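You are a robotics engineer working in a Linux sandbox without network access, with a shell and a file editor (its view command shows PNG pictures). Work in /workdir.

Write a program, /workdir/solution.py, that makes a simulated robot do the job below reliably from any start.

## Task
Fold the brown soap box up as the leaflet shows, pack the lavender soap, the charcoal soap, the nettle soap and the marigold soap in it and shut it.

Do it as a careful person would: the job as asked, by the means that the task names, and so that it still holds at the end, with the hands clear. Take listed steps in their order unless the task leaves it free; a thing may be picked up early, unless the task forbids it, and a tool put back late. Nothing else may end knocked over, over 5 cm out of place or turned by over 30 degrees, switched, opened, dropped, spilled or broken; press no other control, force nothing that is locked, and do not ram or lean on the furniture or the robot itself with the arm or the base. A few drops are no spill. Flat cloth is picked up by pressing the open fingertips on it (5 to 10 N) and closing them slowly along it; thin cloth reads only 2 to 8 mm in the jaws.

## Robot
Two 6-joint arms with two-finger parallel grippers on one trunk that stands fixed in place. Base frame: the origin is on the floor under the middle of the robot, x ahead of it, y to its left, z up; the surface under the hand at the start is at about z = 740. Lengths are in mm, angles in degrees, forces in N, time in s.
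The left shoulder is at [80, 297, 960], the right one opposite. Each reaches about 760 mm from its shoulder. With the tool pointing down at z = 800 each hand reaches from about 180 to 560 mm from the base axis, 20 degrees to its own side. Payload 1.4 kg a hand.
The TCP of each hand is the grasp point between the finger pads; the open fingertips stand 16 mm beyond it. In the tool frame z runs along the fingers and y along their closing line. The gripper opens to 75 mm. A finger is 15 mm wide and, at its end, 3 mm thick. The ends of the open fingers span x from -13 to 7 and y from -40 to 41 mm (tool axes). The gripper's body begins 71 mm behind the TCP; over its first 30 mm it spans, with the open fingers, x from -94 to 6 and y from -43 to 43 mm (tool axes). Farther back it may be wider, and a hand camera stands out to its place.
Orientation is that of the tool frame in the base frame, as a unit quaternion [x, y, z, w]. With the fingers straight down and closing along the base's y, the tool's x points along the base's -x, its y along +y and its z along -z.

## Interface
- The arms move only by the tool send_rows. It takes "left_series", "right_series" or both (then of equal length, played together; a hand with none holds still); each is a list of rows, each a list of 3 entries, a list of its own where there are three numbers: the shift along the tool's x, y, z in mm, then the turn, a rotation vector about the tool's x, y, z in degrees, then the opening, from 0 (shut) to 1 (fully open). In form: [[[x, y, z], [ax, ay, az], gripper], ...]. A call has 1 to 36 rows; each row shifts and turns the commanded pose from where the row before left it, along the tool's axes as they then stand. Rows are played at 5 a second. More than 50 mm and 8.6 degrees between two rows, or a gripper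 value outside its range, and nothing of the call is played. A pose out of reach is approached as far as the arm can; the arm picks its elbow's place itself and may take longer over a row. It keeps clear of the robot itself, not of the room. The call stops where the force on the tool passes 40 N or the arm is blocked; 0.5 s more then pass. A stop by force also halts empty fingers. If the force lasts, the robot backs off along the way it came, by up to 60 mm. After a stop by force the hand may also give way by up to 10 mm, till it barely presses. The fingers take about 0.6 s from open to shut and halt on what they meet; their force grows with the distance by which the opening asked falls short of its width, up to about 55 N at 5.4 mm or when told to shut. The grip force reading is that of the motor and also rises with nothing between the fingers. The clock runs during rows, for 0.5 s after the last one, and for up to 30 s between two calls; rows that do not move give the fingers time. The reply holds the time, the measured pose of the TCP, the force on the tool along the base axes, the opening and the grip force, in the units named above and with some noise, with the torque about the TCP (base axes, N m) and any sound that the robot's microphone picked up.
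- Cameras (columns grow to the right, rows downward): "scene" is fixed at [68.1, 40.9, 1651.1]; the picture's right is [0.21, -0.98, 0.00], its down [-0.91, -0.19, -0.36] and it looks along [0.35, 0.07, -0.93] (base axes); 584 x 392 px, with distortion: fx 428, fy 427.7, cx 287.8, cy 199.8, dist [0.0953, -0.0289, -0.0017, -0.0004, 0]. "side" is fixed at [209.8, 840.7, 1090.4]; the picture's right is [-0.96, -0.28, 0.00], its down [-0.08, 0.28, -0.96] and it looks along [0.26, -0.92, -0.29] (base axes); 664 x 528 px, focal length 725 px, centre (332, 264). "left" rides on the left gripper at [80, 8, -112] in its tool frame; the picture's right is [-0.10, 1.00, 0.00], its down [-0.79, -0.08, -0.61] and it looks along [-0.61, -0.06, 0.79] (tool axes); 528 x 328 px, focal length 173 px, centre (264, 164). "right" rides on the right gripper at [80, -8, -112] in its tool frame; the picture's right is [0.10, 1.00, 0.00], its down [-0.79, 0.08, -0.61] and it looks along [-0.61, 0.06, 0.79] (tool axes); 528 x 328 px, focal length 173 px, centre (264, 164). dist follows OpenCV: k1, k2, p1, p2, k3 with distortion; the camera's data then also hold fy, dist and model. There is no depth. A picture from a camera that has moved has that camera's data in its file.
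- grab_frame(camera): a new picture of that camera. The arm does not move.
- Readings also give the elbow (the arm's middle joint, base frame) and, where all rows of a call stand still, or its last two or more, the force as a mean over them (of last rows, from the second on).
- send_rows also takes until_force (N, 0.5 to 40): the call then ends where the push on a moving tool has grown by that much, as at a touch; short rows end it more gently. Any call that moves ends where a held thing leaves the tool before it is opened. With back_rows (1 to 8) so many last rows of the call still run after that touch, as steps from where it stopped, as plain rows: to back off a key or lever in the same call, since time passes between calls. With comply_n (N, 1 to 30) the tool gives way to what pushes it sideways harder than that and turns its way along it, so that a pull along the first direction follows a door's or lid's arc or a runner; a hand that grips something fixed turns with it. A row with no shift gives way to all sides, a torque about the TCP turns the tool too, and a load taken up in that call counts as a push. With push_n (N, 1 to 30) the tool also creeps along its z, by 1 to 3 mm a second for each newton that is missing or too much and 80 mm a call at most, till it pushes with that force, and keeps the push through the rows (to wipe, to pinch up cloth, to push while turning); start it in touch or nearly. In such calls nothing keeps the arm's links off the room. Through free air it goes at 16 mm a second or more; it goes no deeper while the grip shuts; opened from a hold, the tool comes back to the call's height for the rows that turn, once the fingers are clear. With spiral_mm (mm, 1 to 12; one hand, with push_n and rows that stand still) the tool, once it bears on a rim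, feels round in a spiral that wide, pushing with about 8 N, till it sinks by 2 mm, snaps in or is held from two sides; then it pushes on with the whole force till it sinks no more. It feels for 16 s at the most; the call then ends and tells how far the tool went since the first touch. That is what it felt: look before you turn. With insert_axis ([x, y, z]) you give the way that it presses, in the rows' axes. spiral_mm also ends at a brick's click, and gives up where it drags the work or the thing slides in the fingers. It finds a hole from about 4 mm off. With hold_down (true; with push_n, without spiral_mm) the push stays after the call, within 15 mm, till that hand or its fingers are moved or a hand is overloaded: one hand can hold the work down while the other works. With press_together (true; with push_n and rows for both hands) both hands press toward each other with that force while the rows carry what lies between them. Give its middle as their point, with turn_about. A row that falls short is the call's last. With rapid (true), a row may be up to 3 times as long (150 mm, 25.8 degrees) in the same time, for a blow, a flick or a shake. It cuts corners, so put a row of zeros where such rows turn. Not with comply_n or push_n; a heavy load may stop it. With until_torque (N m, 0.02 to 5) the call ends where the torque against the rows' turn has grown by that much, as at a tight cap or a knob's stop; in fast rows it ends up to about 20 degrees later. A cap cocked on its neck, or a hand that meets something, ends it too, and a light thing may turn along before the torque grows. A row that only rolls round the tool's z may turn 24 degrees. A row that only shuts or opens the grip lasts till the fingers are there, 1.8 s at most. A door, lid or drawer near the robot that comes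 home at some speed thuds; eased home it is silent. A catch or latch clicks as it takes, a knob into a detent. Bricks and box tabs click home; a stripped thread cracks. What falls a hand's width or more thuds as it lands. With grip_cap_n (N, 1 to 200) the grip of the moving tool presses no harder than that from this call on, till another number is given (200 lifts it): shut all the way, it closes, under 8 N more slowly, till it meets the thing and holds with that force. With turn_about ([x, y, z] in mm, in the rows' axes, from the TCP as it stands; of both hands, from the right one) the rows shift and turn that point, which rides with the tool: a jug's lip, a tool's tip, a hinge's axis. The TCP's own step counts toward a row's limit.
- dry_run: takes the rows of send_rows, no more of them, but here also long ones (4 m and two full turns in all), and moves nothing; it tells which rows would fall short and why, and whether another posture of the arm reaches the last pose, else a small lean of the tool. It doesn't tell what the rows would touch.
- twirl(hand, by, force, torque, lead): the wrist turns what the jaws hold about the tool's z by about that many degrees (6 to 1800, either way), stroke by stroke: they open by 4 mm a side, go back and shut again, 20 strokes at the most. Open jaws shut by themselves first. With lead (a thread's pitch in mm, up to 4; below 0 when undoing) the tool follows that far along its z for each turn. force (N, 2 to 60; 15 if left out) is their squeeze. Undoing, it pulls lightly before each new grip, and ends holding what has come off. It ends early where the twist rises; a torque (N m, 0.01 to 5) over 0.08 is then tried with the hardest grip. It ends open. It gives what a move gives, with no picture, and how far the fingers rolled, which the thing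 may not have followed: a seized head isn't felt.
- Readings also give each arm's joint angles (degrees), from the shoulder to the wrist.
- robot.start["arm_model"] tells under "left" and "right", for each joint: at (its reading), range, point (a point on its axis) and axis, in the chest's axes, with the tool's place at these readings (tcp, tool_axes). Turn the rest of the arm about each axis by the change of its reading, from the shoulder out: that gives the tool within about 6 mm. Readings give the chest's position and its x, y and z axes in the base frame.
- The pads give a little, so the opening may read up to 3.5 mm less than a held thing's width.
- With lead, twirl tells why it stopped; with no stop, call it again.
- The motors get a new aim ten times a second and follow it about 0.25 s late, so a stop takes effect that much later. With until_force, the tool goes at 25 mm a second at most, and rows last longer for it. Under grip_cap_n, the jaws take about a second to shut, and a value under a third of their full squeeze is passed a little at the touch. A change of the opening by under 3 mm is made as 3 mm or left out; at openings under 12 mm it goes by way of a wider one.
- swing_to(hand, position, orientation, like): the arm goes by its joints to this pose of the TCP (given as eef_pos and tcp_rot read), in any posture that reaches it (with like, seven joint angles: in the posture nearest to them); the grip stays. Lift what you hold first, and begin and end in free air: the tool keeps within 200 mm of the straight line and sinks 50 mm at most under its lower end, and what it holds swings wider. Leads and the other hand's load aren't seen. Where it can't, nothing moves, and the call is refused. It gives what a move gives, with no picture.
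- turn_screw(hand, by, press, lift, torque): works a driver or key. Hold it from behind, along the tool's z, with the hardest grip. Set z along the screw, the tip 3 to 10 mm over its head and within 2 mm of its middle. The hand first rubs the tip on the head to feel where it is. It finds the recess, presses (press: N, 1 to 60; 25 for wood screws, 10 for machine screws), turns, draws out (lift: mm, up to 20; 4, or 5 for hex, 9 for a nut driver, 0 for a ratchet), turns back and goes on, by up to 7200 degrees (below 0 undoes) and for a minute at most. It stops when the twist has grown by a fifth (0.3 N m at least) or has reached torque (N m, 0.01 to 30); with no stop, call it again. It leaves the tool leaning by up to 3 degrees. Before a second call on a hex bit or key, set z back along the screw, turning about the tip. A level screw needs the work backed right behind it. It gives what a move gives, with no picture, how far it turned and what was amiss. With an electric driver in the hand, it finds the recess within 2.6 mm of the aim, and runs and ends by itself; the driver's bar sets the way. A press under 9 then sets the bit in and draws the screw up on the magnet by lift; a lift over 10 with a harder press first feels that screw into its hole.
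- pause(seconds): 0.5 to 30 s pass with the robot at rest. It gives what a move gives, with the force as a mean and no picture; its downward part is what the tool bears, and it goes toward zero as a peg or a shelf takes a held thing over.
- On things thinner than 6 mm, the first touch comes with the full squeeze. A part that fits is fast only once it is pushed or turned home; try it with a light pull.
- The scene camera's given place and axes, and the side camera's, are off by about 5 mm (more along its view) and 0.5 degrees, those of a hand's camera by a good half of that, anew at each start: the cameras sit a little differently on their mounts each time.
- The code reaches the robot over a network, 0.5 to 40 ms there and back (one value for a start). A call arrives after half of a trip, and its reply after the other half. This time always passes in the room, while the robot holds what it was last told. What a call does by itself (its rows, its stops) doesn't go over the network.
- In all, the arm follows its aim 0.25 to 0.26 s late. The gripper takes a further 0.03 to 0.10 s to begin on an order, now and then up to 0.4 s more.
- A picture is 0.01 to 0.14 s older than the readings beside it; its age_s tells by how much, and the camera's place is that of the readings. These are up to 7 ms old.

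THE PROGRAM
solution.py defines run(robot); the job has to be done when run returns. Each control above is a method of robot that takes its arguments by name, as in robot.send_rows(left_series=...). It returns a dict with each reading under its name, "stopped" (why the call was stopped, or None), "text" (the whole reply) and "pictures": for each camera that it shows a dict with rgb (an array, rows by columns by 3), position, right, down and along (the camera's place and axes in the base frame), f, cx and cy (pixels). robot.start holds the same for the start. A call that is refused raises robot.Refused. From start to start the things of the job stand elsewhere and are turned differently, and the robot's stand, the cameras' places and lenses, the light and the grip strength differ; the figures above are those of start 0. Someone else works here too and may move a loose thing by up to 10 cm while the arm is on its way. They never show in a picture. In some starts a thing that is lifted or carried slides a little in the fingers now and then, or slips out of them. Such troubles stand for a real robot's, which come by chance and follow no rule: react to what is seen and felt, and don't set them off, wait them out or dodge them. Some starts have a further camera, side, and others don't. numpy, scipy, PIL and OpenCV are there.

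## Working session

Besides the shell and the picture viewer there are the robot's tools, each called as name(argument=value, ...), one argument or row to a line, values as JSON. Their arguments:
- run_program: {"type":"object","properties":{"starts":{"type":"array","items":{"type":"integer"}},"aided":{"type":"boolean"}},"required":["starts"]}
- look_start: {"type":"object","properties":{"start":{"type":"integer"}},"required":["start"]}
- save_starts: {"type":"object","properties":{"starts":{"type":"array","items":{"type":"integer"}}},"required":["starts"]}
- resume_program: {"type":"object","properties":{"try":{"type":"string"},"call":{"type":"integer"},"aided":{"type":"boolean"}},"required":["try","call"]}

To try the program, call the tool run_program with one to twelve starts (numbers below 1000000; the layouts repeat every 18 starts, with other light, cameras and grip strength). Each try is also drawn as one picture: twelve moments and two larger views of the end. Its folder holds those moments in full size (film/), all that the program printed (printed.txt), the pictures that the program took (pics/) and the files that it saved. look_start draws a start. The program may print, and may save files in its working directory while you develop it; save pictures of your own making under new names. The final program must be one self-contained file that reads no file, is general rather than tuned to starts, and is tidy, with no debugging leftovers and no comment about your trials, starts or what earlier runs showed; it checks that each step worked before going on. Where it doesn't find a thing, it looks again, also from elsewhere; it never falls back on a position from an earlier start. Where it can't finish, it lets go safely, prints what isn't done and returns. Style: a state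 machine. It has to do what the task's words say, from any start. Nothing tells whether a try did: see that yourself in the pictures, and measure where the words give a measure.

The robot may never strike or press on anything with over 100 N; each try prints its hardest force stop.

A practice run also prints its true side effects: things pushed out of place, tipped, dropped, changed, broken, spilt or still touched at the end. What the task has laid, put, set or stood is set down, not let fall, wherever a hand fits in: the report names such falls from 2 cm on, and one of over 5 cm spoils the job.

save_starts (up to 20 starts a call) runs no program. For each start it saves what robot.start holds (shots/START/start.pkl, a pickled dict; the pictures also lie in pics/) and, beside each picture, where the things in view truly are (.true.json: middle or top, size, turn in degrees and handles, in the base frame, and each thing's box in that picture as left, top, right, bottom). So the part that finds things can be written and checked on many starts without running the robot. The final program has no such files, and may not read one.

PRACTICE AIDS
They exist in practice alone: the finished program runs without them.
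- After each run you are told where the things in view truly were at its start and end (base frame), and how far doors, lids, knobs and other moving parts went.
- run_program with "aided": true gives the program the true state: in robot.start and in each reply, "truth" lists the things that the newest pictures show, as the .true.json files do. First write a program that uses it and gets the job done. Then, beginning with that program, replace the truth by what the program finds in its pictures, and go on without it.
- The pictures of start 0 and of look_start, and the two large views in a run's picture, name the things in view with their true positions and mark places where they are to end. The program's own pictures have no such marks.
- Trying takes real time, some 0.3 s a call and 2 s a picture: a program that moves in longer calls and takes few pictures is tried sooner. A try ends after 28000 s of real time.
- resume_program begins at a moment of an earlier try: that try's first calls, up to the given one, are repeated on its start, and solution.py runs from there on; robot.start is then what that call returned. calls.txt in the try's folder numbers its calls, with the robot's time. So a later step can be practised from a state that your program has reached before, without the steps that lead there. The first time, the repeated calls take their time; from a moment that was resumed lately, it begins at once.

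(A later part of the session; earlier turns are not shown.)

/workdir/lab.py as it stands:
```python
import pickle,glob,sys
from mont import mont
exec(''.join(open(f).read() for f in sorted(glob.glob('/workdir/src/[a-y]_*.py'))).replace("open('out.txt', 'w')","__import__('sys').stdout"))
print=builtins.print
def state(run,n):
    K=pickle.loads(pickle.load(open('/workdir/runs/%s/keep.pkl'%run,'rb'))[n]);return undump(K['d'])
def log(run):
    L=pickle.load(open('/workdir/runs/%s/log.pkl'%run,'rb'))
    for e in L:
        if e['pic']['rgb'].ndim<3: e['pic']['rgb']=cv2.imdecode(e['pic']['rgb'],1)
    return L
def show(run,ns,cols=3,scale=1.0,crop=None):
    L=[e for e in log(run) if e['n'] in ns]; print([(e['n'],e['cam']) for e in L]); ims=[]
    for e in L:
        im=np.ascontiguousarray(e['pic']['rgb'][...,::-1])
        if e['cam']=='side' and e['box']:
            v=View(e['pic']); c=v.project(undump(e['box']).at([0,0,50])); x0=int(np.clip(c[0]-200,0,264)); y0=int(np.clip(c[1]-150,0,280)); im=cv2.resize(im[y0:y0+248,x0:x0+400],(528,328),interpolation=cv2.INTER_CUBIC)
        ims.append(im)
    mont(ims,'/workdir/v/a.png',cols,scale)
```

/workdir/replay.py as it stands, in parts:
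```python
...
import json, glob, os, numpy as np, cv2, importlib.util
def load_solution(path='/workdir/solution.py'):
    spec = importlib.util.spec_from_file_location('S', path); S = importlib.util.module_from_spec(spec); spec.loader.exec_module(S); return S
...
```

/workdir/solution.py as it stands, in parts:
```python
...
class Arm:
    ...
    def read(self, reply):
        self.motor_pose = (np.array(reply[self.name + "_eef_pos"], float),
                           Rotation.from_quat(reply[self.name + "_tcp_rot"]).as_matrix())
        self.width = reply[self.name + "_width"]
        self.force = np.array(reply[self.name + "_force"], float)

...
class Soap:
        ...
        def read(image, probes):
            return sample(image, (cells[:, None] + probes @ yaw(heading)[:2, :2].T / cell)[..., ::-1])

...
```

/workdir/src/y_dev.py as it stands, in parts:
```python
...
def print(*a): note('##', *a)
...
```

View /workdir/runs/115_start135/film.png

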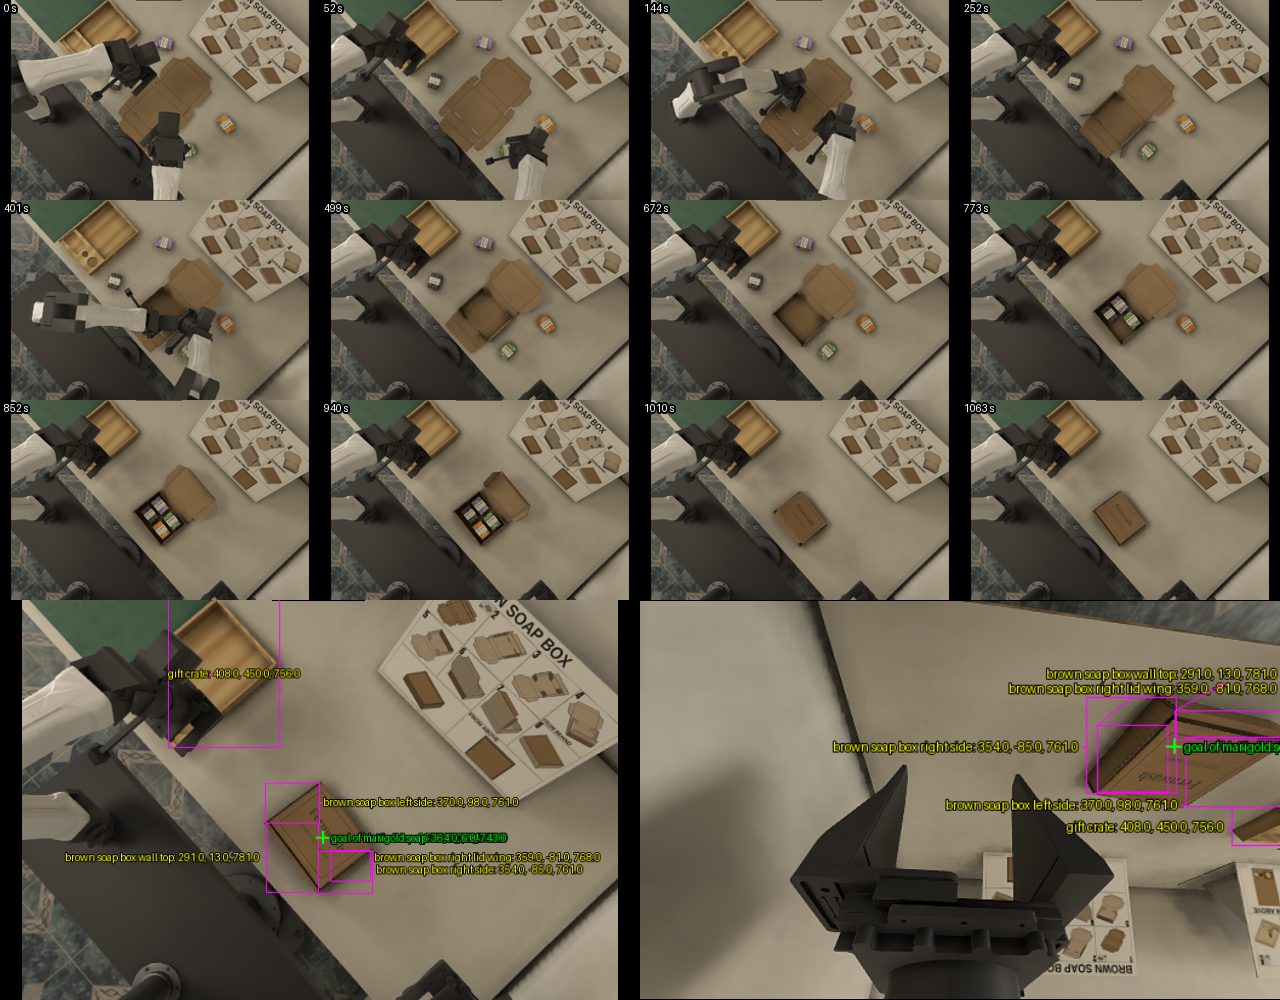

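```bash
cd /workdir; cat > ends.py <<'EOF'
import sys, glob, cv2, numpy as np
run = sys.argv[1]; tiles = []
for d in sorted(glob.glob('runs/%s_start*' % run)):
    row = []
    for c in ('left', 'right'):
        f = sorted(glob.glob(d + '/pics/*_%s.png' % c), key=lambda s: int(s.split('/')[-1].split('_')[0]))[-1]
        im = cv2.imread(f)[0:200, 130:400]; row.append(cv2.resize(im, None, fx=1.15, fy=1.15, interpolation=cv2.INTER_CUBIC))
    t = np.hstack(row); cv2.putText(t, d.split('start')[1], (4, 18), 0, .6, (0, 255, 255), 2); tiles.append(t)
while len(tiles) % 3: tiles.append(tiles[0] * 0)
cv2.imwrite('v/ends.png', np.vstack([np.hstack(tiles[i:i + 3]) for i in range(0, len(tiles), 3)]))
EOF
python3 ends.py 115
```

```text
(no output)
```

View /workdir/v/ends.png

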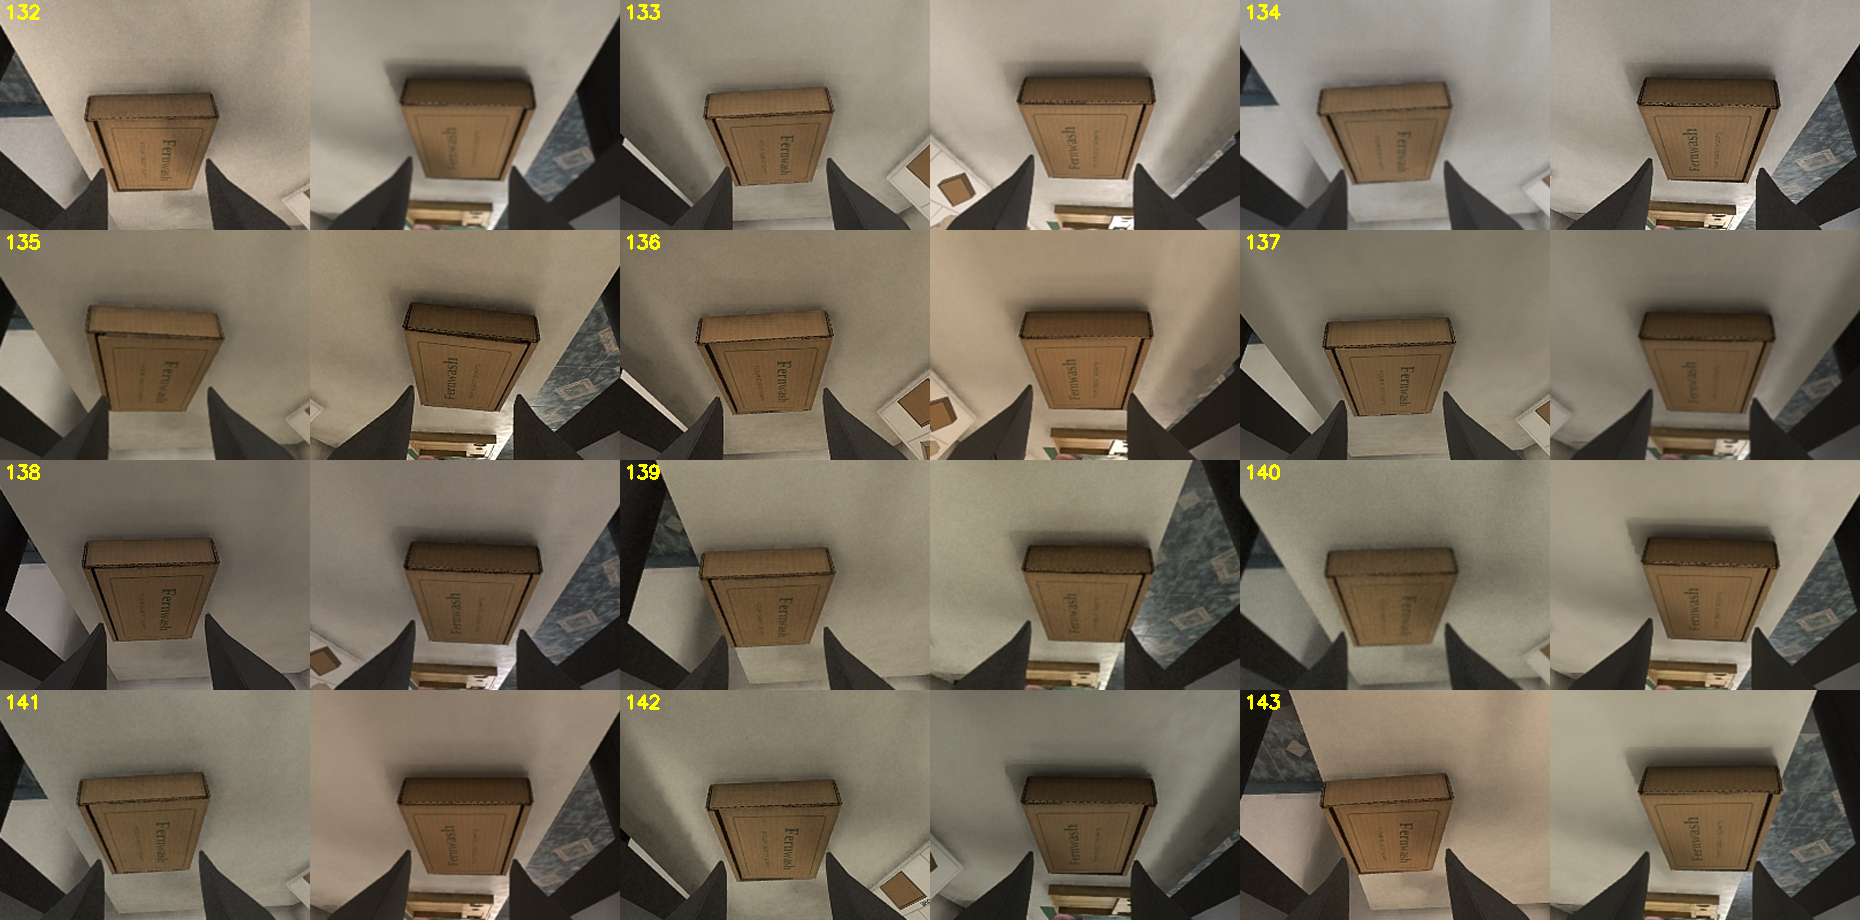

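```bash
cd /workdir; cat runs/115_start133/printed.txt | cut -c1-200; grep -n -i "stop\|swing" runs/115_start133/calls.txt | head; sed -n 40,215p runs/115_start133/calls.txt | awk '{printf "%s:%s%s ", $1, substr($4,1,2), (NR%16==0?"\n":"")}'; ls runs/115_start133/film; cat show.py | head -30
```

```text
Trouble in turning: a pose is out of reach
Trouble in raising sides: stopped in row 4 (right hand): the force on the tool passed its limit at 40 N
Trouble in raising sides: stopped in row 7 (right hand): the force on the tool passed its limit at 40 N
The box is folded, packed and shut.
142:142 168.1 s swing_to
143:143 169.1 s swing_to
225:225 285.8 s swing_to
226:226 286.7 s swing_to
250:250 322.8 s swing_to
251:251 323.7 s swing_to
40:gr 41:gr 42:se 43:gr 44:gr 45:dr 46:se 47:pa 48:gr 49:se 50:se 51:se 52:se 53:se 54:se 55:se
 56:se 57:se 58:se 59:se 60:se 61:se 62:se 63:gr 64:dr 65:se 66:pa 67:gr 68:se 69:se 70:se 71:se
 72:se 73:se 74:se 75:se 76:se 77:se 78:se 79:se 80:se 81:se 82:se 83:gr 84:se 85:pa 86:gr 87:gr
 88:se 89:gr 90:se 91:se 92:se 93:se 94:se 95:se 96:se 97:se 98:se 99:se 100:se 101:se 102:se 103:pa
 104:gr 105:gr 106:se 107:gr 108:se 109:se 110:se 111:se 112:se 113:se 114:se 115:se 116:se 117:se 118:se 119:se
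 120:se 121:pa 122:gr 123:gr 124:se 125:gr 126:se 127:se 128:se 129:se 130:se 131:se 132:se 133:se 134:se 135:se
 136:se 137:se 138:se 139:se 140:se 141:se 142:sw 143:sw 144:se 145:pa 146:gr 147:gr 148:se 149:gr 150:se 151:se
 152:se 153:se 154:se 155:se 156:se 157:se 158:se 159:se 160:se 161:se 162:pa 163:gr 164:gr 165:se 166:gr 167:se
 168:se 169:se 170:se 171:se 172:se 173:se 174:se 175:se 176:se 177:se 178:se 179:se 180:se 181:se 182:se 183:se
 184:se 185:se 186:se 187:se 188:se 189:se 190:se 191:se 192:se 193:se 194:se 195:se 196:se 197:se 198:se 199:se
 200:se 201:se 202:pa 203:gr 204:gr 205:se 206:gr 207:se 208:se 209:se 210:se 211:se 212:se 213:se 214:se 215:se
 00_0s.png
01_72s.png
02_164s.png
03_330s.png
04_476s.png
05_601s.png
06_778s.png
07_844s.png
08_893s.png
09_1012s.png
10_1119s.png
11_1181s.png
from lab import *
a=sys.argv; show(a[1],[int(x) for x in a[4:]],int(a[2]),float(a[3]))
```

View /workdir/runs/115_start133/film.png

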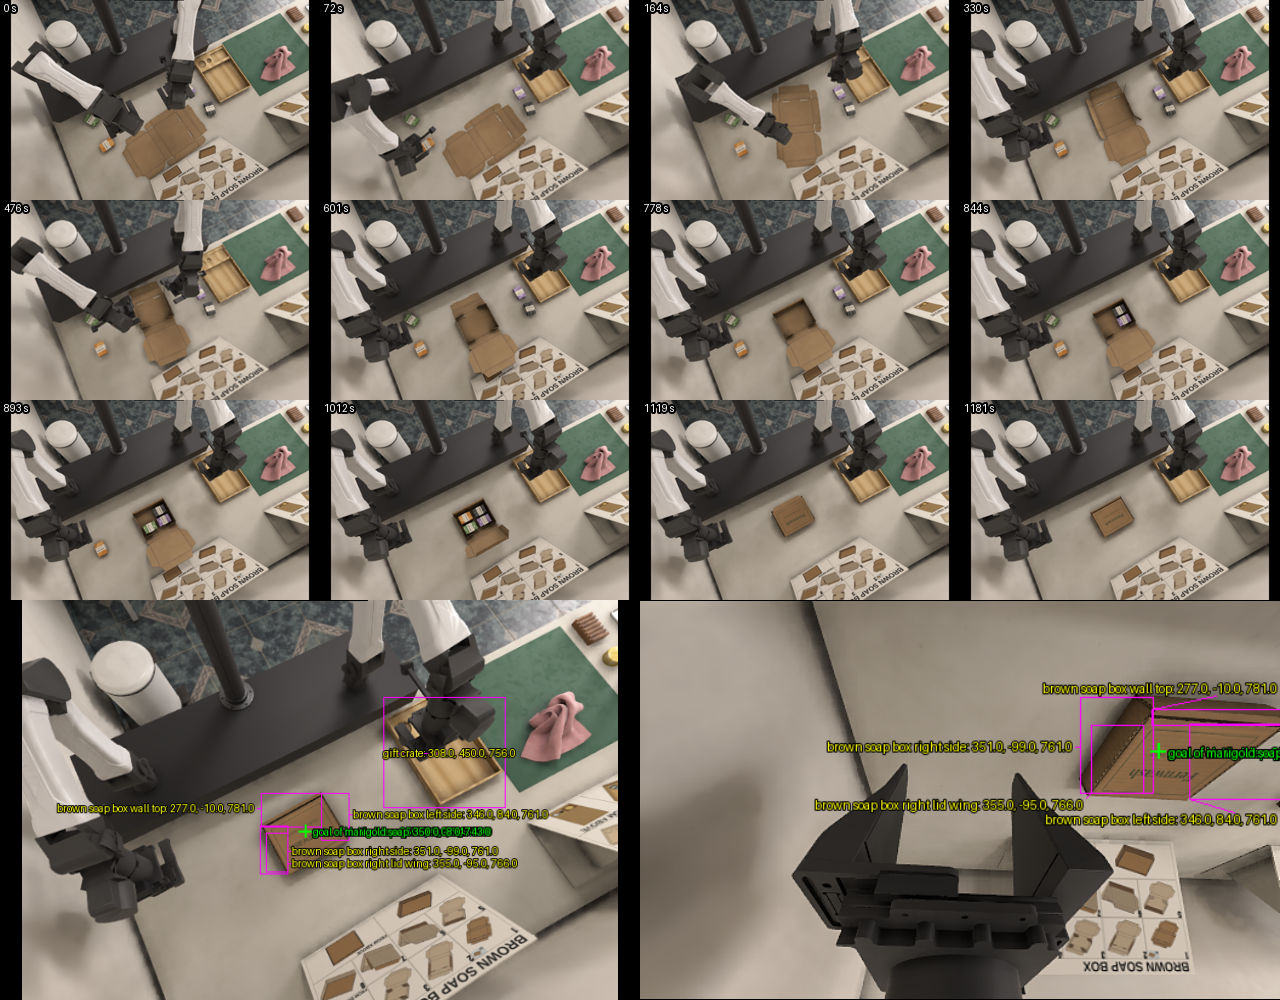

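```bash
cd /workdir; python3 - <<'EOF'
import ast, re, collections
s=open('solution.py').read(); t=ast.parse(s)
names=collections.Counter(re.findall(r'[A-Za-z_]\w*', re.sub(r'""".*?"""','',s,flags=re.S)))
for n in ast.walk(t):
    if isinstance(n,(ast.FunctionDef,ast.ClassDef)) and names[n.name]<2: print('unused def',n.name)
    if isinstance(n,ast.FunctionDef):
        loads={x.id for x in ast.walk(n) if isinstance(x,ast.Name) and isinstance(x.ctx,ast.Load)}
        for a in n.args.args:
            if a.arg not in loads and a.arg!='self': print('unused arg',n.name,a.arg)
        for x in ast.walk(n):
            if isinstance(x,ast.Name) and isinstance(x.ctx,ast.Store) and x.id not in loads and x.id!='_': print('unused var',n.name,x.id)
for n in t.body:
    if isinstance(n,ast.Assign):
        for x in ast.walk(n):
            if isinstance(x,ast.Name) and isinstance(x.ctx,ast.Store) and names[x.id]<2: print('unused const',x.id)
    if isinstance(n,(ast.Import,ast.ImportFrom)):
        for a in n.names:
            if names[a.asname or a.name]<2: print('unused import',a.name)
print(re.findall(r'#.*', s))
print([l for l in s.split('\n') if 'print(' in l or 'open(' in l or 'truth' in l])
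EOF
cat src/c_view.py; sed -n 76,181p src/d_box.py
```

```text
['# ---------------------------------------------------------------- geometry', '# N m per radian', '# ---------------------------------------------------------------- arms', '# with a straighter elbow the force readings are poor', '# a command that leads the tool by more counts as blocked', "# x of the robot's own front", '# the commanded poses of the last call', '# ---------------------------------------------------------------- pictures', '# Outlines of an open finger in the tool frame: two ends, and the way out of the finger.', '# ---------------------------------------------------------------- the box', '# Box frame: the origin is on the table under the middle of the base, u points to the lid, v to its left.', "# The left half of the flat blank's outline, from the inner wall to the tuck flap.", '# the panels that cannot turn any more', '# ---------------------------------------------------------------- the soaps', '# ---------------------------------------------------------------- following the box in pictures', '# ---------------------------------------------------------------- the robot', '# the arm that holds a soap', '# the folds that have been worked on since the last look, with their ranges', '# where the fixed camera truly is', '# a map of where nothing but the blank and the soaps lies', "# x of the table's near edge", '# the range of x that the flat blank may take up', '# y of the line that the box is worked on', '# how often the present state has gone wrong', '# ---------------------------------------------------------------- making ready', '# a blank that lies more askew is turned before it is folded', '# ---------------------------------------------------------------- folding the tray', '# an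 ear props the inner wall: press farther from the crease', '# ---------------------------------------------------------------- carrying the soaps', '# u and v; the soaps lie crosswise', "# the fingertips under a held soap's top, and its underside over the table on its way", '# from so far above its grasp the hand looks at a soap', "# the wrist's stop bars the short way round", '# ---------------------------------------------------------------- shutting the lid', '# ---------------------------------------------------------------- the states', '# Each state looks at what is known, does one thing about it and comes round again to check that,', '# or names the next state.', '# the flap may have been caught under the leaflet', '# how often a state may come round']
['            print("Trouble while letting go:", trouble)', '            print("Not done:", ", ".join(title(later) for later in STATES[STATES.index(state):]))', '            print("Trouble in %s: %s" % (title(state), str(trouble).split(" (the")[0]))', '    print("The box is folded, packed and shut.")']

# ---------------------------------------------------------------- pictures

def camera_axes(picture):
    axes = np.column_stack([picture[key] for key in ("right", "down", "along")])
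    return Rotation.from_matrix(axes).as_matrix()


class View:
    """A picture, its camera, and its colours relative to the bare table's."""

    def __init__(self, picture, place=None):
        self.picture = picture
        self.position, self.axes = place or (np.array(picture["position"], float), camera_axes(picture))
        rgb = cv2.GaussianBlur(np.asarray(picture["rgb"], np.float32), (0, 0), 0.6) + 4
        self.height, self.width = rgb.shape[:2]
        grey = rgb.mean(2)
        warm = np.log(rgb[..., 0] / rgb[..., 2])
        green = np.log(rgb[..., 1] / np.sqrt(rgb[..., 0] * rgb[..., 2]))
        bright = grey > np.percentile(grey, 50)
        counts, edges = np.histogram(warm[bright], np.arange(-0.5, 1.5, 0.02))
        counts = counts * (edges[:-1] < np.percentile(warm[bright], 45))
        table = bright & (abs(warm - edges[np.convolve(counts, np.ones(5), "same").argmax()] - 0.01) < 0.08)
        self.grey = grey / np.median(grey[table])
        self.warm = warm - np.median(warm[table])
        self.green = green - np.median(green[table])

    def local(self, points):
        return (np.asarray(points, float) - self.position) @ self.axes

    def pixels(self, local):
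        """Pixels of points given in the camera's axes."""
        c = self.picture
        depth = np.maximum(local[..., 2], 1.0)
        x, y = local[..., 0] / depth, local[..., 1] / depth
        if c.get("dist") is not None:
            k1, k2, p1, p2, k3 = c["dist"]
            r2 = np.minimum(x * x + y * y, 1.5)
            gain = 1 + k1 * r2 + k2 * r2 ** 2 + k3 * r2 ** 3
            x, y = (x * gain + 2 * p1 * x * y + p2 * (r2 + 2 * x * x),
                    y * gain + p1 * (r2 + 2 * y * y) + 2 * p2 * x * y)
        return np.stack([c["f"] * x + c["cx"], c.get("fy", c["f"]) * y + c["cy"]], -1)

    def project(self, points):
        return self.pixels(self.local(points))

    def shows(self, pixels, border=3):
        x, y = pixels[..., 0], pixels[..., 1]
        return (x > border) & (x < self.width - 1 - border) & (y > border) & (y < self.height - 1 - border)

    def plan(self, image, xs, ys, z):
        """An image laid out on the level z: rows go along x, columns along y."""
        points = np.stack(np.broadcast_arrays(xs[:, None], ys[None], z), -1)
        pixels = self.project(points).astype(np.float32)
        return cv2.remap(image.astype(np.float32), pixels[..., 0], pixels[..., 1], cv2.INTER_LINEAR)

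    def cardness(self):
        """1 on card, -1 on what is plainly something else, 0 where it is too dark to tell."""
        card = np.clip((self.warm - 0.28) / 0.1, -1, 1)
        card = np.minimum(card, np.clip((1.05 - self.warm) / 0.1, -1, 1))
        card = np.minimum(card, np.clip((0.22 - abs(self.green)) / 0.05, -1, 1))
        return card * (self.grey > 0.33)


def sample(image, pixels):
    return map_coordinates(image, [pixels[..., 1], pixels[..., 0]], order=1, mode="nearest")


def peak(strength, places):
    """Place and height of each row's strongest response, between the samples."""
    best = strength.argmax(1)
    near = np.clip(best[:, None] + np.arange(-2, 3), 0, len(places) - 1)
    weight = np.take_along_axis(strength, near, 1).clip(1e-6) ** 2
    return (weight * places[near]).sum(1) / weight.sum(1), strength.max(1)


def normals(view, points, along, outward):
    """Pixels of edge points, and the edges' outward normals in the picture."""
    pixels = view.project(points)
    run = view.project(points + along) - pixels
    normal = np.column_stack([-run[:, 1], run[:, 0]]) / (np.linalg.norm(run, axis=1)[:, None] + 1e-9)
    return pixels, normal * np.sign(((view.project(points + outward) - pixels) * normal).sum(1))[:, None]


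# Outlines of an open finger in the tool frame: two ends, and the way out of the finger.
FINGER_EDGES = [((-7.8, 37.5, 11.2), (-20.3, 37.5, -4.8), (0, -1, 0)),
                ((-20.3, 37.5, -4.8), (-33.6, 37.5, -26.8), (0, -1, 0)),
                ((8, 40.3, 11.2), (8, 43.5, -6.8), (0, 1, 0)),
                ((8, 43.5, -9.8), (8, 56.4, -40.8), (0, 1, 0))]


def find_eye_shift(arm, pictures):
    """How far the hand camera sits off its given place, from the open fingers' outline."""
    edges = np.array([np.array(edge) * [1, sign, 1] for edge in FINGER_EDGES for sign in (1, -1)])
    a, b, outward = np.repeat(edges, 9, 0).transpose(1, 0, 2)
    points = a + (b - a) * np.tile(np.linspace(0.1, 0.9, 9), len(edges))[:, None]
    view = View(pictures[0], arm.eye)
    grey = np.mean([View(picture).grey for picture in pictures], 0)
    shift = np.zeros(3)
    for reach in (14, 10, 6, 4, 3):
        pixels, normal = normals(view, points - shift, (b - a) / 50, outward)
        steps = np.arange(-reach - 1, reach + 1.1, 0.5)
        line = sample(grey, pixels[:, None] + normal[:, None] * steps[:, None])
        rise = line[:, 4:] - line[:, :-4]
        rough = peak(rise / (line[:, :-4] + 0.15), steps[2:-2])[0]
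        found = pixels + normal * peak(rise * (abs(steps[2:-2] - rough[:, None]) < 2.2), steps[2:-2])[0][:, None]
        shift = least_squares(lambda s: ((view.project(points - s) - found) * normal).sum(1), shift,
                              loss="cauchy", f_scale=max(0.4, reach / 6)).x
    return shift


    def at(self, points):
        return np.asarray(points, float) @ yaw(self.heading).T + [self.x, self.y, TABLE]

    def patch(self, u0, u1, v):
        """The corners of a rectangle of table along the box's middle line."""
        return self.at([(u0, -v, 0), (u0, v, 0), (u1, v, 0), (u1, -v, 0)])

    def local(self, points):
        return (np.asarray(points, float) - [self.x, self.y, TABLE]) @ yaw(self.heading)

    def frames(self, folds=None):
        """For each panel the turn and shift that take its flat points to the base frame."""
        folds = {**self.folds, **(folds or {})}
        frames = {None: (yaw(self.heading), vec(self.x, self.y, TABLE))}
        for name, (parent, _, point, axis) in PANELS.items():
            (R, t), turn = frames[parent], rot(axis * folds[name])
            frames[name] = R @ turn, R @ (point - turn @ point) + t
        return frames


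def lid_rise(box):
    """The angle at which the middle of the lid stands over the back crease."""
    turn, shift = box.frames()["lid"]
    u, _, z = box.local(turn @ vec(182, 0, CARD / 2) + shift)
    return bearing(u - END_U, z - CARD / 2)


def find_blank(views):
    """The flat blank's rough place, by laying its shape over the table seen from above."""
    cell = 4.0
    xs, ys = np.arange(-150, 1100, cell), np.arange(-750, 750, cell)
    card = np.clip(sum(view.plan(view.cardness(), xs, ys, TABLE + CARD) for view in views), -1, 1)
    best = None
    for heading in np.arange(-180, 180, 2.0):
        corners = (BLANK @ yaw(heading)[:2, :2].T / cell + 80)[:, ::-1]
        shape = cv2.fillPoly(np.zeros((161, 161), np.uint8), [np.int32(corners * 16)], 1, shift=4)
        border = cv2.dilate(shape, np.ones((9, 9), np.uint8)) - shape
        pattern = shape / shape.sum() - 0.6 * border / border.sum()
        score = cv2.matchTemplate(card, pattern.astype(np.float32), cv2.TM_CCORR) / 1.6
        i, j = np.unravel_index(score.argmax(), score.shape)
        if best is None or score[i, j] > best[0]:
            best = score[i, j], Box(xs[i + 80], ys[j + 80], heading)
    return best


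def place_camera(view, box, rough):
    """Moves the view's camera so that the flat blank's outline fits; tells whether it did."""
    points, along, outward = rim(BLANK)
    clear = ~((abs(points[:, 1]) < 98) & (abs(abs(points[:, 0]) - 119) < 4))
    turn = yaw(box.heading)
    points, along, outward = box.at(points[clear]), along[clear] @ turn.T, outward[clear] @ turn.T
    if rough:
        card = cv2.GaussianBlur(view.cardness().astype(np.float32), (0, 0), 2)
        probes = [view.local(points[::3] + outward[::3] * d) for d in (-12, 12)]

        def fit(spin):
            inside, outside = (view.pixels(probe @ rot(spin)) for probe in probes)
            return ((sample(card, inside) - sample(card, outside)) * view.shows(inside) * view.shows(outside)).sum()

        grid = np.arange(-10, 10.1, 2)
        view.axes = view.axes @ rot(max(((a, b, c) for a in grid for b in grid for c in (-6, -3, 0, 3, 6)), key=fit))
    for reach in (16, 12, 8, 5, 3, 2, 2):
        edge = points + np.outer(((view.position - points) * outward).sum(1) < 0, UP * CARD)
        pixels, normal = normals(view, edge, along, outward)
        steps = np.arange(-reach - 3, reach + 3.1, 0.5)
        line = pixels[:, None] + normal[:, None] * steps[:, None]
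        warm, grey = sample(view.warm, line), sample(view.grey, line)
        plausible = (warm[:, :-12] > 0.3) & (warm[:, :-12] < 1) & (warm[:, 12:] < 0.25) & (grey[:, 12:] > 0.45)
        offset, strength = peak((warm[:, 4:-8] - warm[:, 8:-4]) * plausible, steps[6:-6])
        good = (strength > 0.12) & view.shows(pixels) & (view.local(edge)[:, 2] > 20)
        if good.sum() < 80:
            return False
        found, local = (pixels + normal * offset[:, None])[good], view.local(edge[good])

        def misses(x):
            return ((view.pixels((local - x[:3]) @ rot(x[3:] / 4)) - found) * normal[good]).sum(1)

        result = least_squares(lambda x: np.r_[misses(x), x * 0.03], np.zeros(6), loss="cauchy",
                               f_scale=max(0.5, reach / 4), max_nfev=8)
        view.position, view.axes = view.position + view.axes @ result.x[:3], view.axes @ rot(result.x[3:] / 4)
    return (abs(misses(result.x)) < 0.5).sum() > max(130, 0.75 * good.sum())


def calibrate(arms, box, sightings):
    """Fits both arms' errors and the blank's place to the sightings (arm, picture, camera on the box)."""
    eye_shifts = [arm.eye_shift for arm in arms]
    start = vec(box.x, box.y, box.heading)
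    spread = np.r_[np.tile([0.5, 0.6, 0.7, 5, 4, 4, 20, 20, 20, 0.7, 0.7, 0.7, 0.35, 0.35, 0.35], 2), 10, 10, 2]

    def misses(x):
        box.x, box.y, box.heading = start + x[30:]
        out = [x / spread]
        for arm, eye_shift, own in zip(arms, eye_shifts, x[:30].reshape(2, 15)):
            arm.joint_error, arm.base_error = own[:6].copy(), own[6:9].copy()
            arm.eye_shift, arm.eye_turn = eye_shift + own[9:12], own[12:].copy()
            usual = vec(380, 100 * arm.side, 820), orient(0)
            out.append((arm.true(usual)[0] - usual[0]) / 6)
        for arm, picture, (position, axes) in sightings:
            p, R = arm.camera(picture)
            out += [(p - box.at(position)) / 0.7, unrot(R @ (yaw(box.heading) @ axes).T) / 0.17]
        return np.concatenate(out)

    rest = misses(least_squares(misses, np.zeros(33), x_scale=spread, loss="soft_l1", max_nfev=25).x)
    return np.sqrt(np.mean(rest[39:] ** 2))
```

```bash
cd /workdir; cat src/d_soap.py src/d_track.py
```

```text
# ---------------------------------------------------------------- the soaps

FLAT, ON_EDGE, BAND = (68, 46, 24), (68, 24, 46), 27.0
SOAP_NAMES = ("lavender", "charcoal", "nettle", "marigold")


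class Soap:
    """A bar of soap, lying flat or on edge; floor is the height of its underside over the table."""

    def __init__(self, name, x, y, heading, floor=0.0, size=FLAT):
        self.name, self.x, self.y, self.heading, self.floor, self.size = name, x, y, heading, floor, size

    def at(self, points):
        return np.asarray(points, float) @ yaw(self.heading).T + [self.x, self.y, TABLE + self.floor]

    def outline(self, margin=0.0):
        return self.at(np.array([(1, 1, 0), (1, -1, 0), (-1, -1, 0), (-1, 1, 0)]) * (vec(*self.size) / 2 + margin))


def soap_colour(view, name):
    """From 0 to 1, how much each pixel looks like that soap, or like the paper band round it."""
    warm, green, grey = view.warm, view.green, view.grey
    tests = {"lavender": (-(green + 0.03) / 0.13, (0.12 - warm) / 0.15),
             "charcoal": ((0.72 - grey) / 0.25, (0.14 - warm) / 0.12, (0.12 - abs(green)) / 0.05),
             "nettle": ((green - 0.04) / 0.12, (0.45 - warm) / 0.15, (warm + 0.2) / 0.1),
             "marigold": ((warm - 0.35) / 0.35, (grey - 0.25) / 0.2, (green + 0.03) / 0.06),
             "band": ((grey - 0.5) / 0.3, (0.3 - abs(warm)) / 0.15, (0.12 - abs(green)) / 0.06)}
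    return np.clip(np.min(tests[name], 0), 0, 1).astype(np.float32)


def spot_soap(view, name, size, xs, ys):
    """The likeliest rough place for a soap: two coloured ends, a band between them, and other things around."""
    cell, half = xs[1] - xs[0], size[1] / 2
    colour, band = (cv2.GaussianBlur(view.plan(soap_colour(view, key), xs, ys, TABLE + size[2]), (0, 0), 3 / cell)
                    for key in (name, "band"))
    cells = np.argwhere((cv2.GaussianBlur(colour, (0, 0), 20 / cell) > 0.12) & (band > 0.3))
    ends = [(u, v * half) for u in (24, -24) for v in (0.6, -0.6)]
    middle = [(u, v * half) for u in (6, -6) for v in (0.6, 0, -0.6)]
    around = [(u * a, v * b) for u, v in ((50, 0.6 * half), (25, half + 15), (46, half + 12))
              for a in (1, -1) for b in (1, -1)]
    best = 0.0, None
    for heading in np.arange(-90, 90, 7.5) if len(cells) else ():
        def read(image, probes):
            return sample(image, (cells[:, None] + probes @ yaw(heading)[:2, :2].T / cell)[..., ::-1])

        score = (np.prod(read(colour, ends) + 0.02, 1) ** 0.35 * read(band, middle).mean(1)
                 * (1 - read(colour, around).mean(1)) ** 2)
        if score.max() > best[0]:
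            i, j = cells[score.argmax()]
            best = score.max(), Soap(name, xs[i], ys[j], heading, size=size)
    return best


def refine_soap(view, soap):
    """Moves a roughly placed soap onto the edges of its ends and of its band; tells how sharply they fit."""
    colour, light = soap_colour(view, soap.name), np.clip(view.grey, 0.4, 1.1) / 0.7
    half, top = vec(*soap.size) / 2, soap.size[2]
    reach = max(1.5, 1.3 * view.local(soap.at((0, 0, top)))[2] / view.picture["f"])
    eye = (view.position - soap.at((0, 0, 0))) @ yaw(soap.heading)
    across, inside, outside, paper = np.linspace(-1, 1, 12) * (half[1] - 4), [], [], []
    for sign in (1, -1):
        end, flank = (0 if sign * eye[axis] > half[axis] else top for axis in (0, 1))
        for points, outward, on_band in (
                ([(sign * BAND / 2, v, top) for v in across], (-sign, 0, 0), False),
                ([(sign * half[0], v, end) for v in across[::2]], (sign, 0, 0), False),
                ([(u, sign * half[1], flank) for u in np.r_[-31:-16:3, 19:32:3]], (0, sign, 0), False),
                ([(u, sign * half[1], top) for u in np.linspace(-11, 11, 8)], (0, sign, 0), True)):
            inside += list(points - reach * vec(*outward))
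            outside += list(points + reach * vec(*outward))
            paper += [on_band] * len(points)

    def contrast(pose):
        soap.x, soap.y, soap.heading = pose
        near, far = view.project(soap.at([inside, outside]))
        return np.where(paper, *(sample(image, near) - sample(image, far) for image in (light, colour))).mean()

    pose = vec(soap.x, soap.y, soap.heading)
    moves = np.array([(a, b, 2 * c) for a in (0, -1, 1) for b in (0, -1, 1) for c in (0, -1, 1)])
    for step in (2.5, 2.5, 1.5, 1, 0.5, 0.5, 0.25):
        pose = max(pose + step * moves, key=contrast)
    return contrast(pose)


def see_soap(view, name, size, xs, ys, box):
    """A soap as the view shows it within that part of the table, and how surely; or None."""
    score, soap = spot_soap(view, name, size, xs, ys)
    if score < 0.2:
        return 0.0, None
    u, v, _ = box.local((soap.x, soap.y, 0))
    soap.floor = CARD * (abs(u) < END_U and abs(v) < SIDE_V)
    return score * refine_soap(view, soap), soap


def find_soaps(rig, views, size):
    """The soaps that the views show lying that way, by name."""
    xs, ys, found = np.arange(rig.edge, 790, 3.0), np.arange(-520, 520, 3.0), {}
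    for name in SOAP_NAMES:
        score, soap = max((see_soap(view, name, size, xs, ys, rig.box) for view in views), key=lambda seen: seen[0])
        if score > 0.2:
            found[name] = soap
    return found


def fit_soap(rig, view, soap):
    """The soap as a close view shows it near where it was, or None."""
    xs, ys = np.arange(-90, 90, 2.0) + [[soap.x], [soap.y]]
    score, seen = max((see_soap(view, soap.name, size, xs, ys, rig.box) for size in (FLAT, ON_EDGE)),
                      key=lambda seen: seen[0])
    if score > 0.18:
        seen.heading = soap.heading + wrap(seen.heading - soap.heading, 180)
        return seen


# ---------------------------------------------------------------- following the box in pictures

def panel_map():
    """Which panel each square millimetre of the flat blank belongs to."""
    labels = np.full((500, 300), -1, np.int8)
    for index, (_, outline, _, _) in enumerate(PANELS.values()):
        cv2.fillPoly(labels, [np.int32((outline + MAP_ORIGIN - 0.5)[:, ::-1] * 16)], index, shift=4)
    return labels


def panel_rims():
    """Points on the panels' rims: their panel, place, direction and outward normal, and whether card is cut there."""
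    parts = []
    for index, (_, outline, _, _) in enumerate(PANELS.values()):
        points, along, outward = rim(outline, RIM_SPACING)
        beyond = np.int32(points + 1.8 * outward)[:, :2] + MAP_ORIGIN
        cut = PANEL_MAP[beyond[:, 0], beyond[:, 1]] < 0
        parts.append((np.full(len(points), index), points + UP * CARD / 2, along, outward, cut))
    return [np.concatenate(column) for column in zip(*parts)]


MAP_ORIGIN, RIM_SPACING = np.array([190, 150]), 7.0
PANEL_MAP = panel_map()
RIM_PANEL, RIM_POINT, RIM_ALONG, RIM_OUTWARD, RIM_CUT = panel_rims()
CORNER_PANEL = np.concatenate([np.full(len(panel[1]), index) for index, panel in enumerate(PANELS.values())])
CORNER_POINT = np.pad(np.concatenate([panel[1] for panel in PANELS.values()]), ((0, 0), (0, 1))) + UP * CARD / 2


def placed(box):
    """The panels' turns and shifts, and their corners in the base frame."""
    frames = box.frames()
    turns, shifts = (np.array([frames[name][part] for name in PANELS]) for part in (0, 1))
    return turns, shifts, np.einsum("nij,nj->ni", turns[CORNER_PANEL], CORNER_POINT) + shifts[CORNER_PANEL]


class Evidence:
    """What a view has to say on where card is and where its edges run."""

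    def __init__(self, view):
        self.view = view
        dark = (view.grey < 0.45) & (view.warm < 0.25)
        dark[:view.height // 3] = False
        fingers = cv2.dilate(cv2.medianBlur(np.uint8(dark), 5), np.ones((7, 7), np.uint8)) > 0
        card = np.clip(np.minimum(view.warm - 0.27, 1.1 - view.warm) / 0.12, -1, 1)
        card = np.minimum(card, np.clip((0.22 - abs(view.green)) / 0.05, -1, 1))
        self.card = np.float32(card * ~fingers * np.clip(view.grey / 0.2 - 0.3, 0, 1))

        def slopes(image):
            return [cv2.Sobel(np.float32(image), cv2.CV_32F, *order) / 8 for order in ((1, 0), (0, 1))]

        wx, wy = slopes(cv2.GaussianBlur(np.clip(view.warm, 0, 0.6), (0, 0), 0.9))
        gx, gy = slopes(np.log(view.grey + 0.1))
        grain = [cv2.GaussianBlur(part, (0, 0), 1.1) for part in (gx * gx - gy * gy, 2 * gx * gy)]
        self.maps = np.dstack([wx, wy, *grain]) * np.float32(~fingers)[..., None]

    def shape(self, corners):
        """The pixels that the panels with these corners cover."""
        pixels = np.int32(np.clip(self.view.project(corners), -2000, 2000) * 16)
        mask = np.zeros(self.card.shape, np.uint8)
        for polygon in np.split(pixels, np.flatnonzero(np.diff(CORNER_PANEL)) + 1):
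            cv2.fillPoly(mask, [polygon], 1, shift=4)
        return mask

    def cover(self, corners):
        """How much more card than other things lies under the panels."""
        mask = self.shape(corners)
        return cv2.mean(self.card, mask)[0] * cv2.countNonZero(mask)

    def share(self, box):
        """The part of the box's shape that shows card."""
        return cv2.mean(np.uint8(self.card > 0.2), self.shape(placed(box)[2]))[0]

    def search(self, box):
        """For each of several headings, the place on the whole table that suits the box's shape best."""
        xs, ys = np.arange(-120, 1000, 6.0), np.arange(-720, 720, 6.0)
        card = self.view.plan(self.card, xs, ys, TABLE + 15)
        corners = box.local(placed(box)[2])
        for heading in box.heading + np.arange(-90, 91, 15):
            outline = cv2.convexHull(np.int32((corners @ yaw(heading).T)[:, 1::-1] / 6 + 50))
            shape = cv2.fillPoly(np.zeros((101, 101), np.float32), [outline], 1)
            score = cv2.matchTemplate(card, 2 * shape - cv2.dilate(shape, np.ones((7, 7))), cv2.TM_CCORR)
            i, j = np.unravel_index(score.argmax(), score.shape)
            yield xs[i + 50], ys[j + 50], heading

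    def edges(self, turns, shifts, points, along, outward, across):
        """The length of the panels' visible rims that lies on edges of the picture."""
        view = self.view
        eye = np.einsum("pji,pj->pi", turns, view.position - shifts)[:, None]
        rays = (points + outward - view.position) @ turns
        share = (CARD / 2 - eye[..., 2]) / (rays[..., 2] + 1e-9)
        cells = np.int32(np.clip(eye[..., :2] + share[..., None] * rays[..., :2] + MAP_ORIGIN, 0, (499, 299)))
        hit = PANEL_MAP[cells[..., 0], cells[..., 1]] == np.arange(len(turns))[:, None]
        seen = ~(hit & (share > 0) & (share < 1 - 3.5 / np.linalg.norm(points - view.position, axis=1))).any(0)
        middle, ahead, beyond, face = view.project((points + [0 * along, along, outward, across])[:, seen])
        length = np.linalg.norm(ahead - middle, axis=1) + 1e-9
        normal = (ahead - middle)[:, ::-1] * [-1, 1] / length[:, None]
        normal *= np.sign(((beyond - middle) * normal).sum(1))[:, None]
        brink = middle + normal * abs(((face - middle) * normal).sum(1))[:, None] * CARD / 2

        def at(image, pixels):
            return cv2.remap(image, np.float32(pixels[None]), None, cv2.INTER_LINEAR)[0]

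        (x, y), grain = normal.T, at(self.maps, middle)[:, 2:]
        outline = np.clip(-(at(self.maps, brink)[:, :2] * normal).sum(1) / 0.13, 0, 1.3)
        line = np.sqrt(np.clip(grain[:, 0] * (x * x - y * y) + grain[:, 1] * 2 * x * y, 0, None))
        line = np.tanh(line / 0.08) * np.clip(at(self.card, middle - 3 * normal) + 0.5, 0, 1)
        strength = np.maximum(outline, 0.7 * line) - np.where(RIM_CUT[seen], 0.2, 0.12)
        return (strength * np.minimum(length, 1.2) * view.shows(middle)).sum() * RIM_SPACING


def likeness(box, evidence):
    """How well a box fits the pictures."""
    turns, shifts, corners = placed(box)
    turn = turns[RIM_PANEL]
    points, along, outward = (np.einsum("nij,nj->ni", turn, x) for x in (RIM_POINT, RIM_ALONG, RIM_OUTWARD))
    points += shifts[RIM_PANEL]
    return sum(0.15 * part.cover(corners) + part.edges(turns, shifts, points, along, outward, turn[..., 2])
               for part in evidence)


def flap_in_wall(box):
    """Whether the tuck flap would have to pass through the finished front wall."""
    turn, shift = box.frames()["flap"]
    u, _, z = box.local([turn @ vec(FLAP_U + d, 0, CARD / 2) + shift for d in range(0, 33, 4)]).T
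    return ((abs(u + 71) < 3) & (z < 36)).any()


def track(box, views, unsure):
    """Fits the box's place and folds to the views; unsure gives the ranges of the folds that may have changed much."""
    names = ["x", "y", "heading"] + [name for name in PANELS if name not in box.fixed]
    expected = np.r_[box.pose, [box.folds[name] for name in names[3:]]]
    doubt = np.array([40, 40, 15] + [25 if name in unsure else 5 for name in names[3:]])
    evidence, scores = [Evidence(view) for view in views], {}

    def put(state):
        box.x, box.y, box.heading = state[:3]
        box.folds.update(zip(names[3:], state[3:]))

    def score(state):
        key = state.round(2).tobytes()
        if key not in scores:
            put(state)
            scores[key] = likeness(box, evidence) - 6 * np.log1p(((state - expected) / doubt) ** 2).sum()
            scores[key] -= 300 * ("front" in box.fixed and flap_in_wall(box))
        return scores[key] if 150 < state[0] < 700 and abs(state[1]) < 400 else -np.inf

    def unit(**amounts):
        return np.array([amounts.get(name, 0.0) for name in names])

    def climb(state, moves, steps):
        for step in steps:
            for move in moves:
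                for sign in (1, -1):
                    while score(state + sign * step * move) > score(state):
                        state = state + sign * step * move
        return state

    def sweep(state, step, *group):
        places = [names.index(name) for name in group if name in unsure]
        ranges = [np.arange(*unsure[names[i]], step / (2 if names[i] in ("back", "lid") else 1)) for i in places]
        grid = np.array(np.meshgrid(*ranges)).reshape(len(places), -1).T
        trials = np.tile(state, (len(grid) + 1, 1))
        trials[1:, places] = grid
        return max(trials, key=score)

    def refold(state, pairs):
        for pair in pairs:
            if set(pair) <= set(unsure):
                state = climb(sweep(state, 9, *pair), [unit(**{name: 1}) for name in pair], (3,))
        for name in names:
            if name in unsure:
                state = sweep(state, 4, name)
        return state

    slides = [unit(x=1), unit(y=1), unit(heading=0.4), unit(y=1, heading=-0.4), unit(y=1, heading=0.4)]
    bends = [unit(**{name: 2}) for name in names[3:]] + [unit(**{a: 2, b: -2}) for a, b in CHAINS] + [
        unit(**{a: 2, b: -3}) for a, b in CHAINS]
    state = max(climb(refold(expected, ()), slides, (4, 2)), climb(expected, slides, (32, 16, 8, 4, 2)), key=score)
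    put(state)
    if np.linalg.norm(state[:3] - expected[:3]) > 25 or evidence[-1].share(box) < 0.45:
        starts = [np.r_[pose, expected[3:]] for pose in evidence[-1].search(box)]
        state = max([state] + [climb(start, slides, (16, 8, 4, 2)) for start in starts], key=score)
    state = climb(refold(np.r_[state[:3], expected[3:]], CHAINS), slides, (4, 2))
    state = refold(state, CHAINS)
    for step in (2, 1, 0.5):
        state = climb(climb(state, slides, (2 * step, step)), bends, (max(step, 1),))
    put(state)
    if evidence[-1].share(box) < 0.3:
        put(expected)
        raise Trouble("the box is not to be seen")


CHAINS = [("front", "top"), ("top", "inner"), ("back", "lid"), ("lid", "flap")]
```

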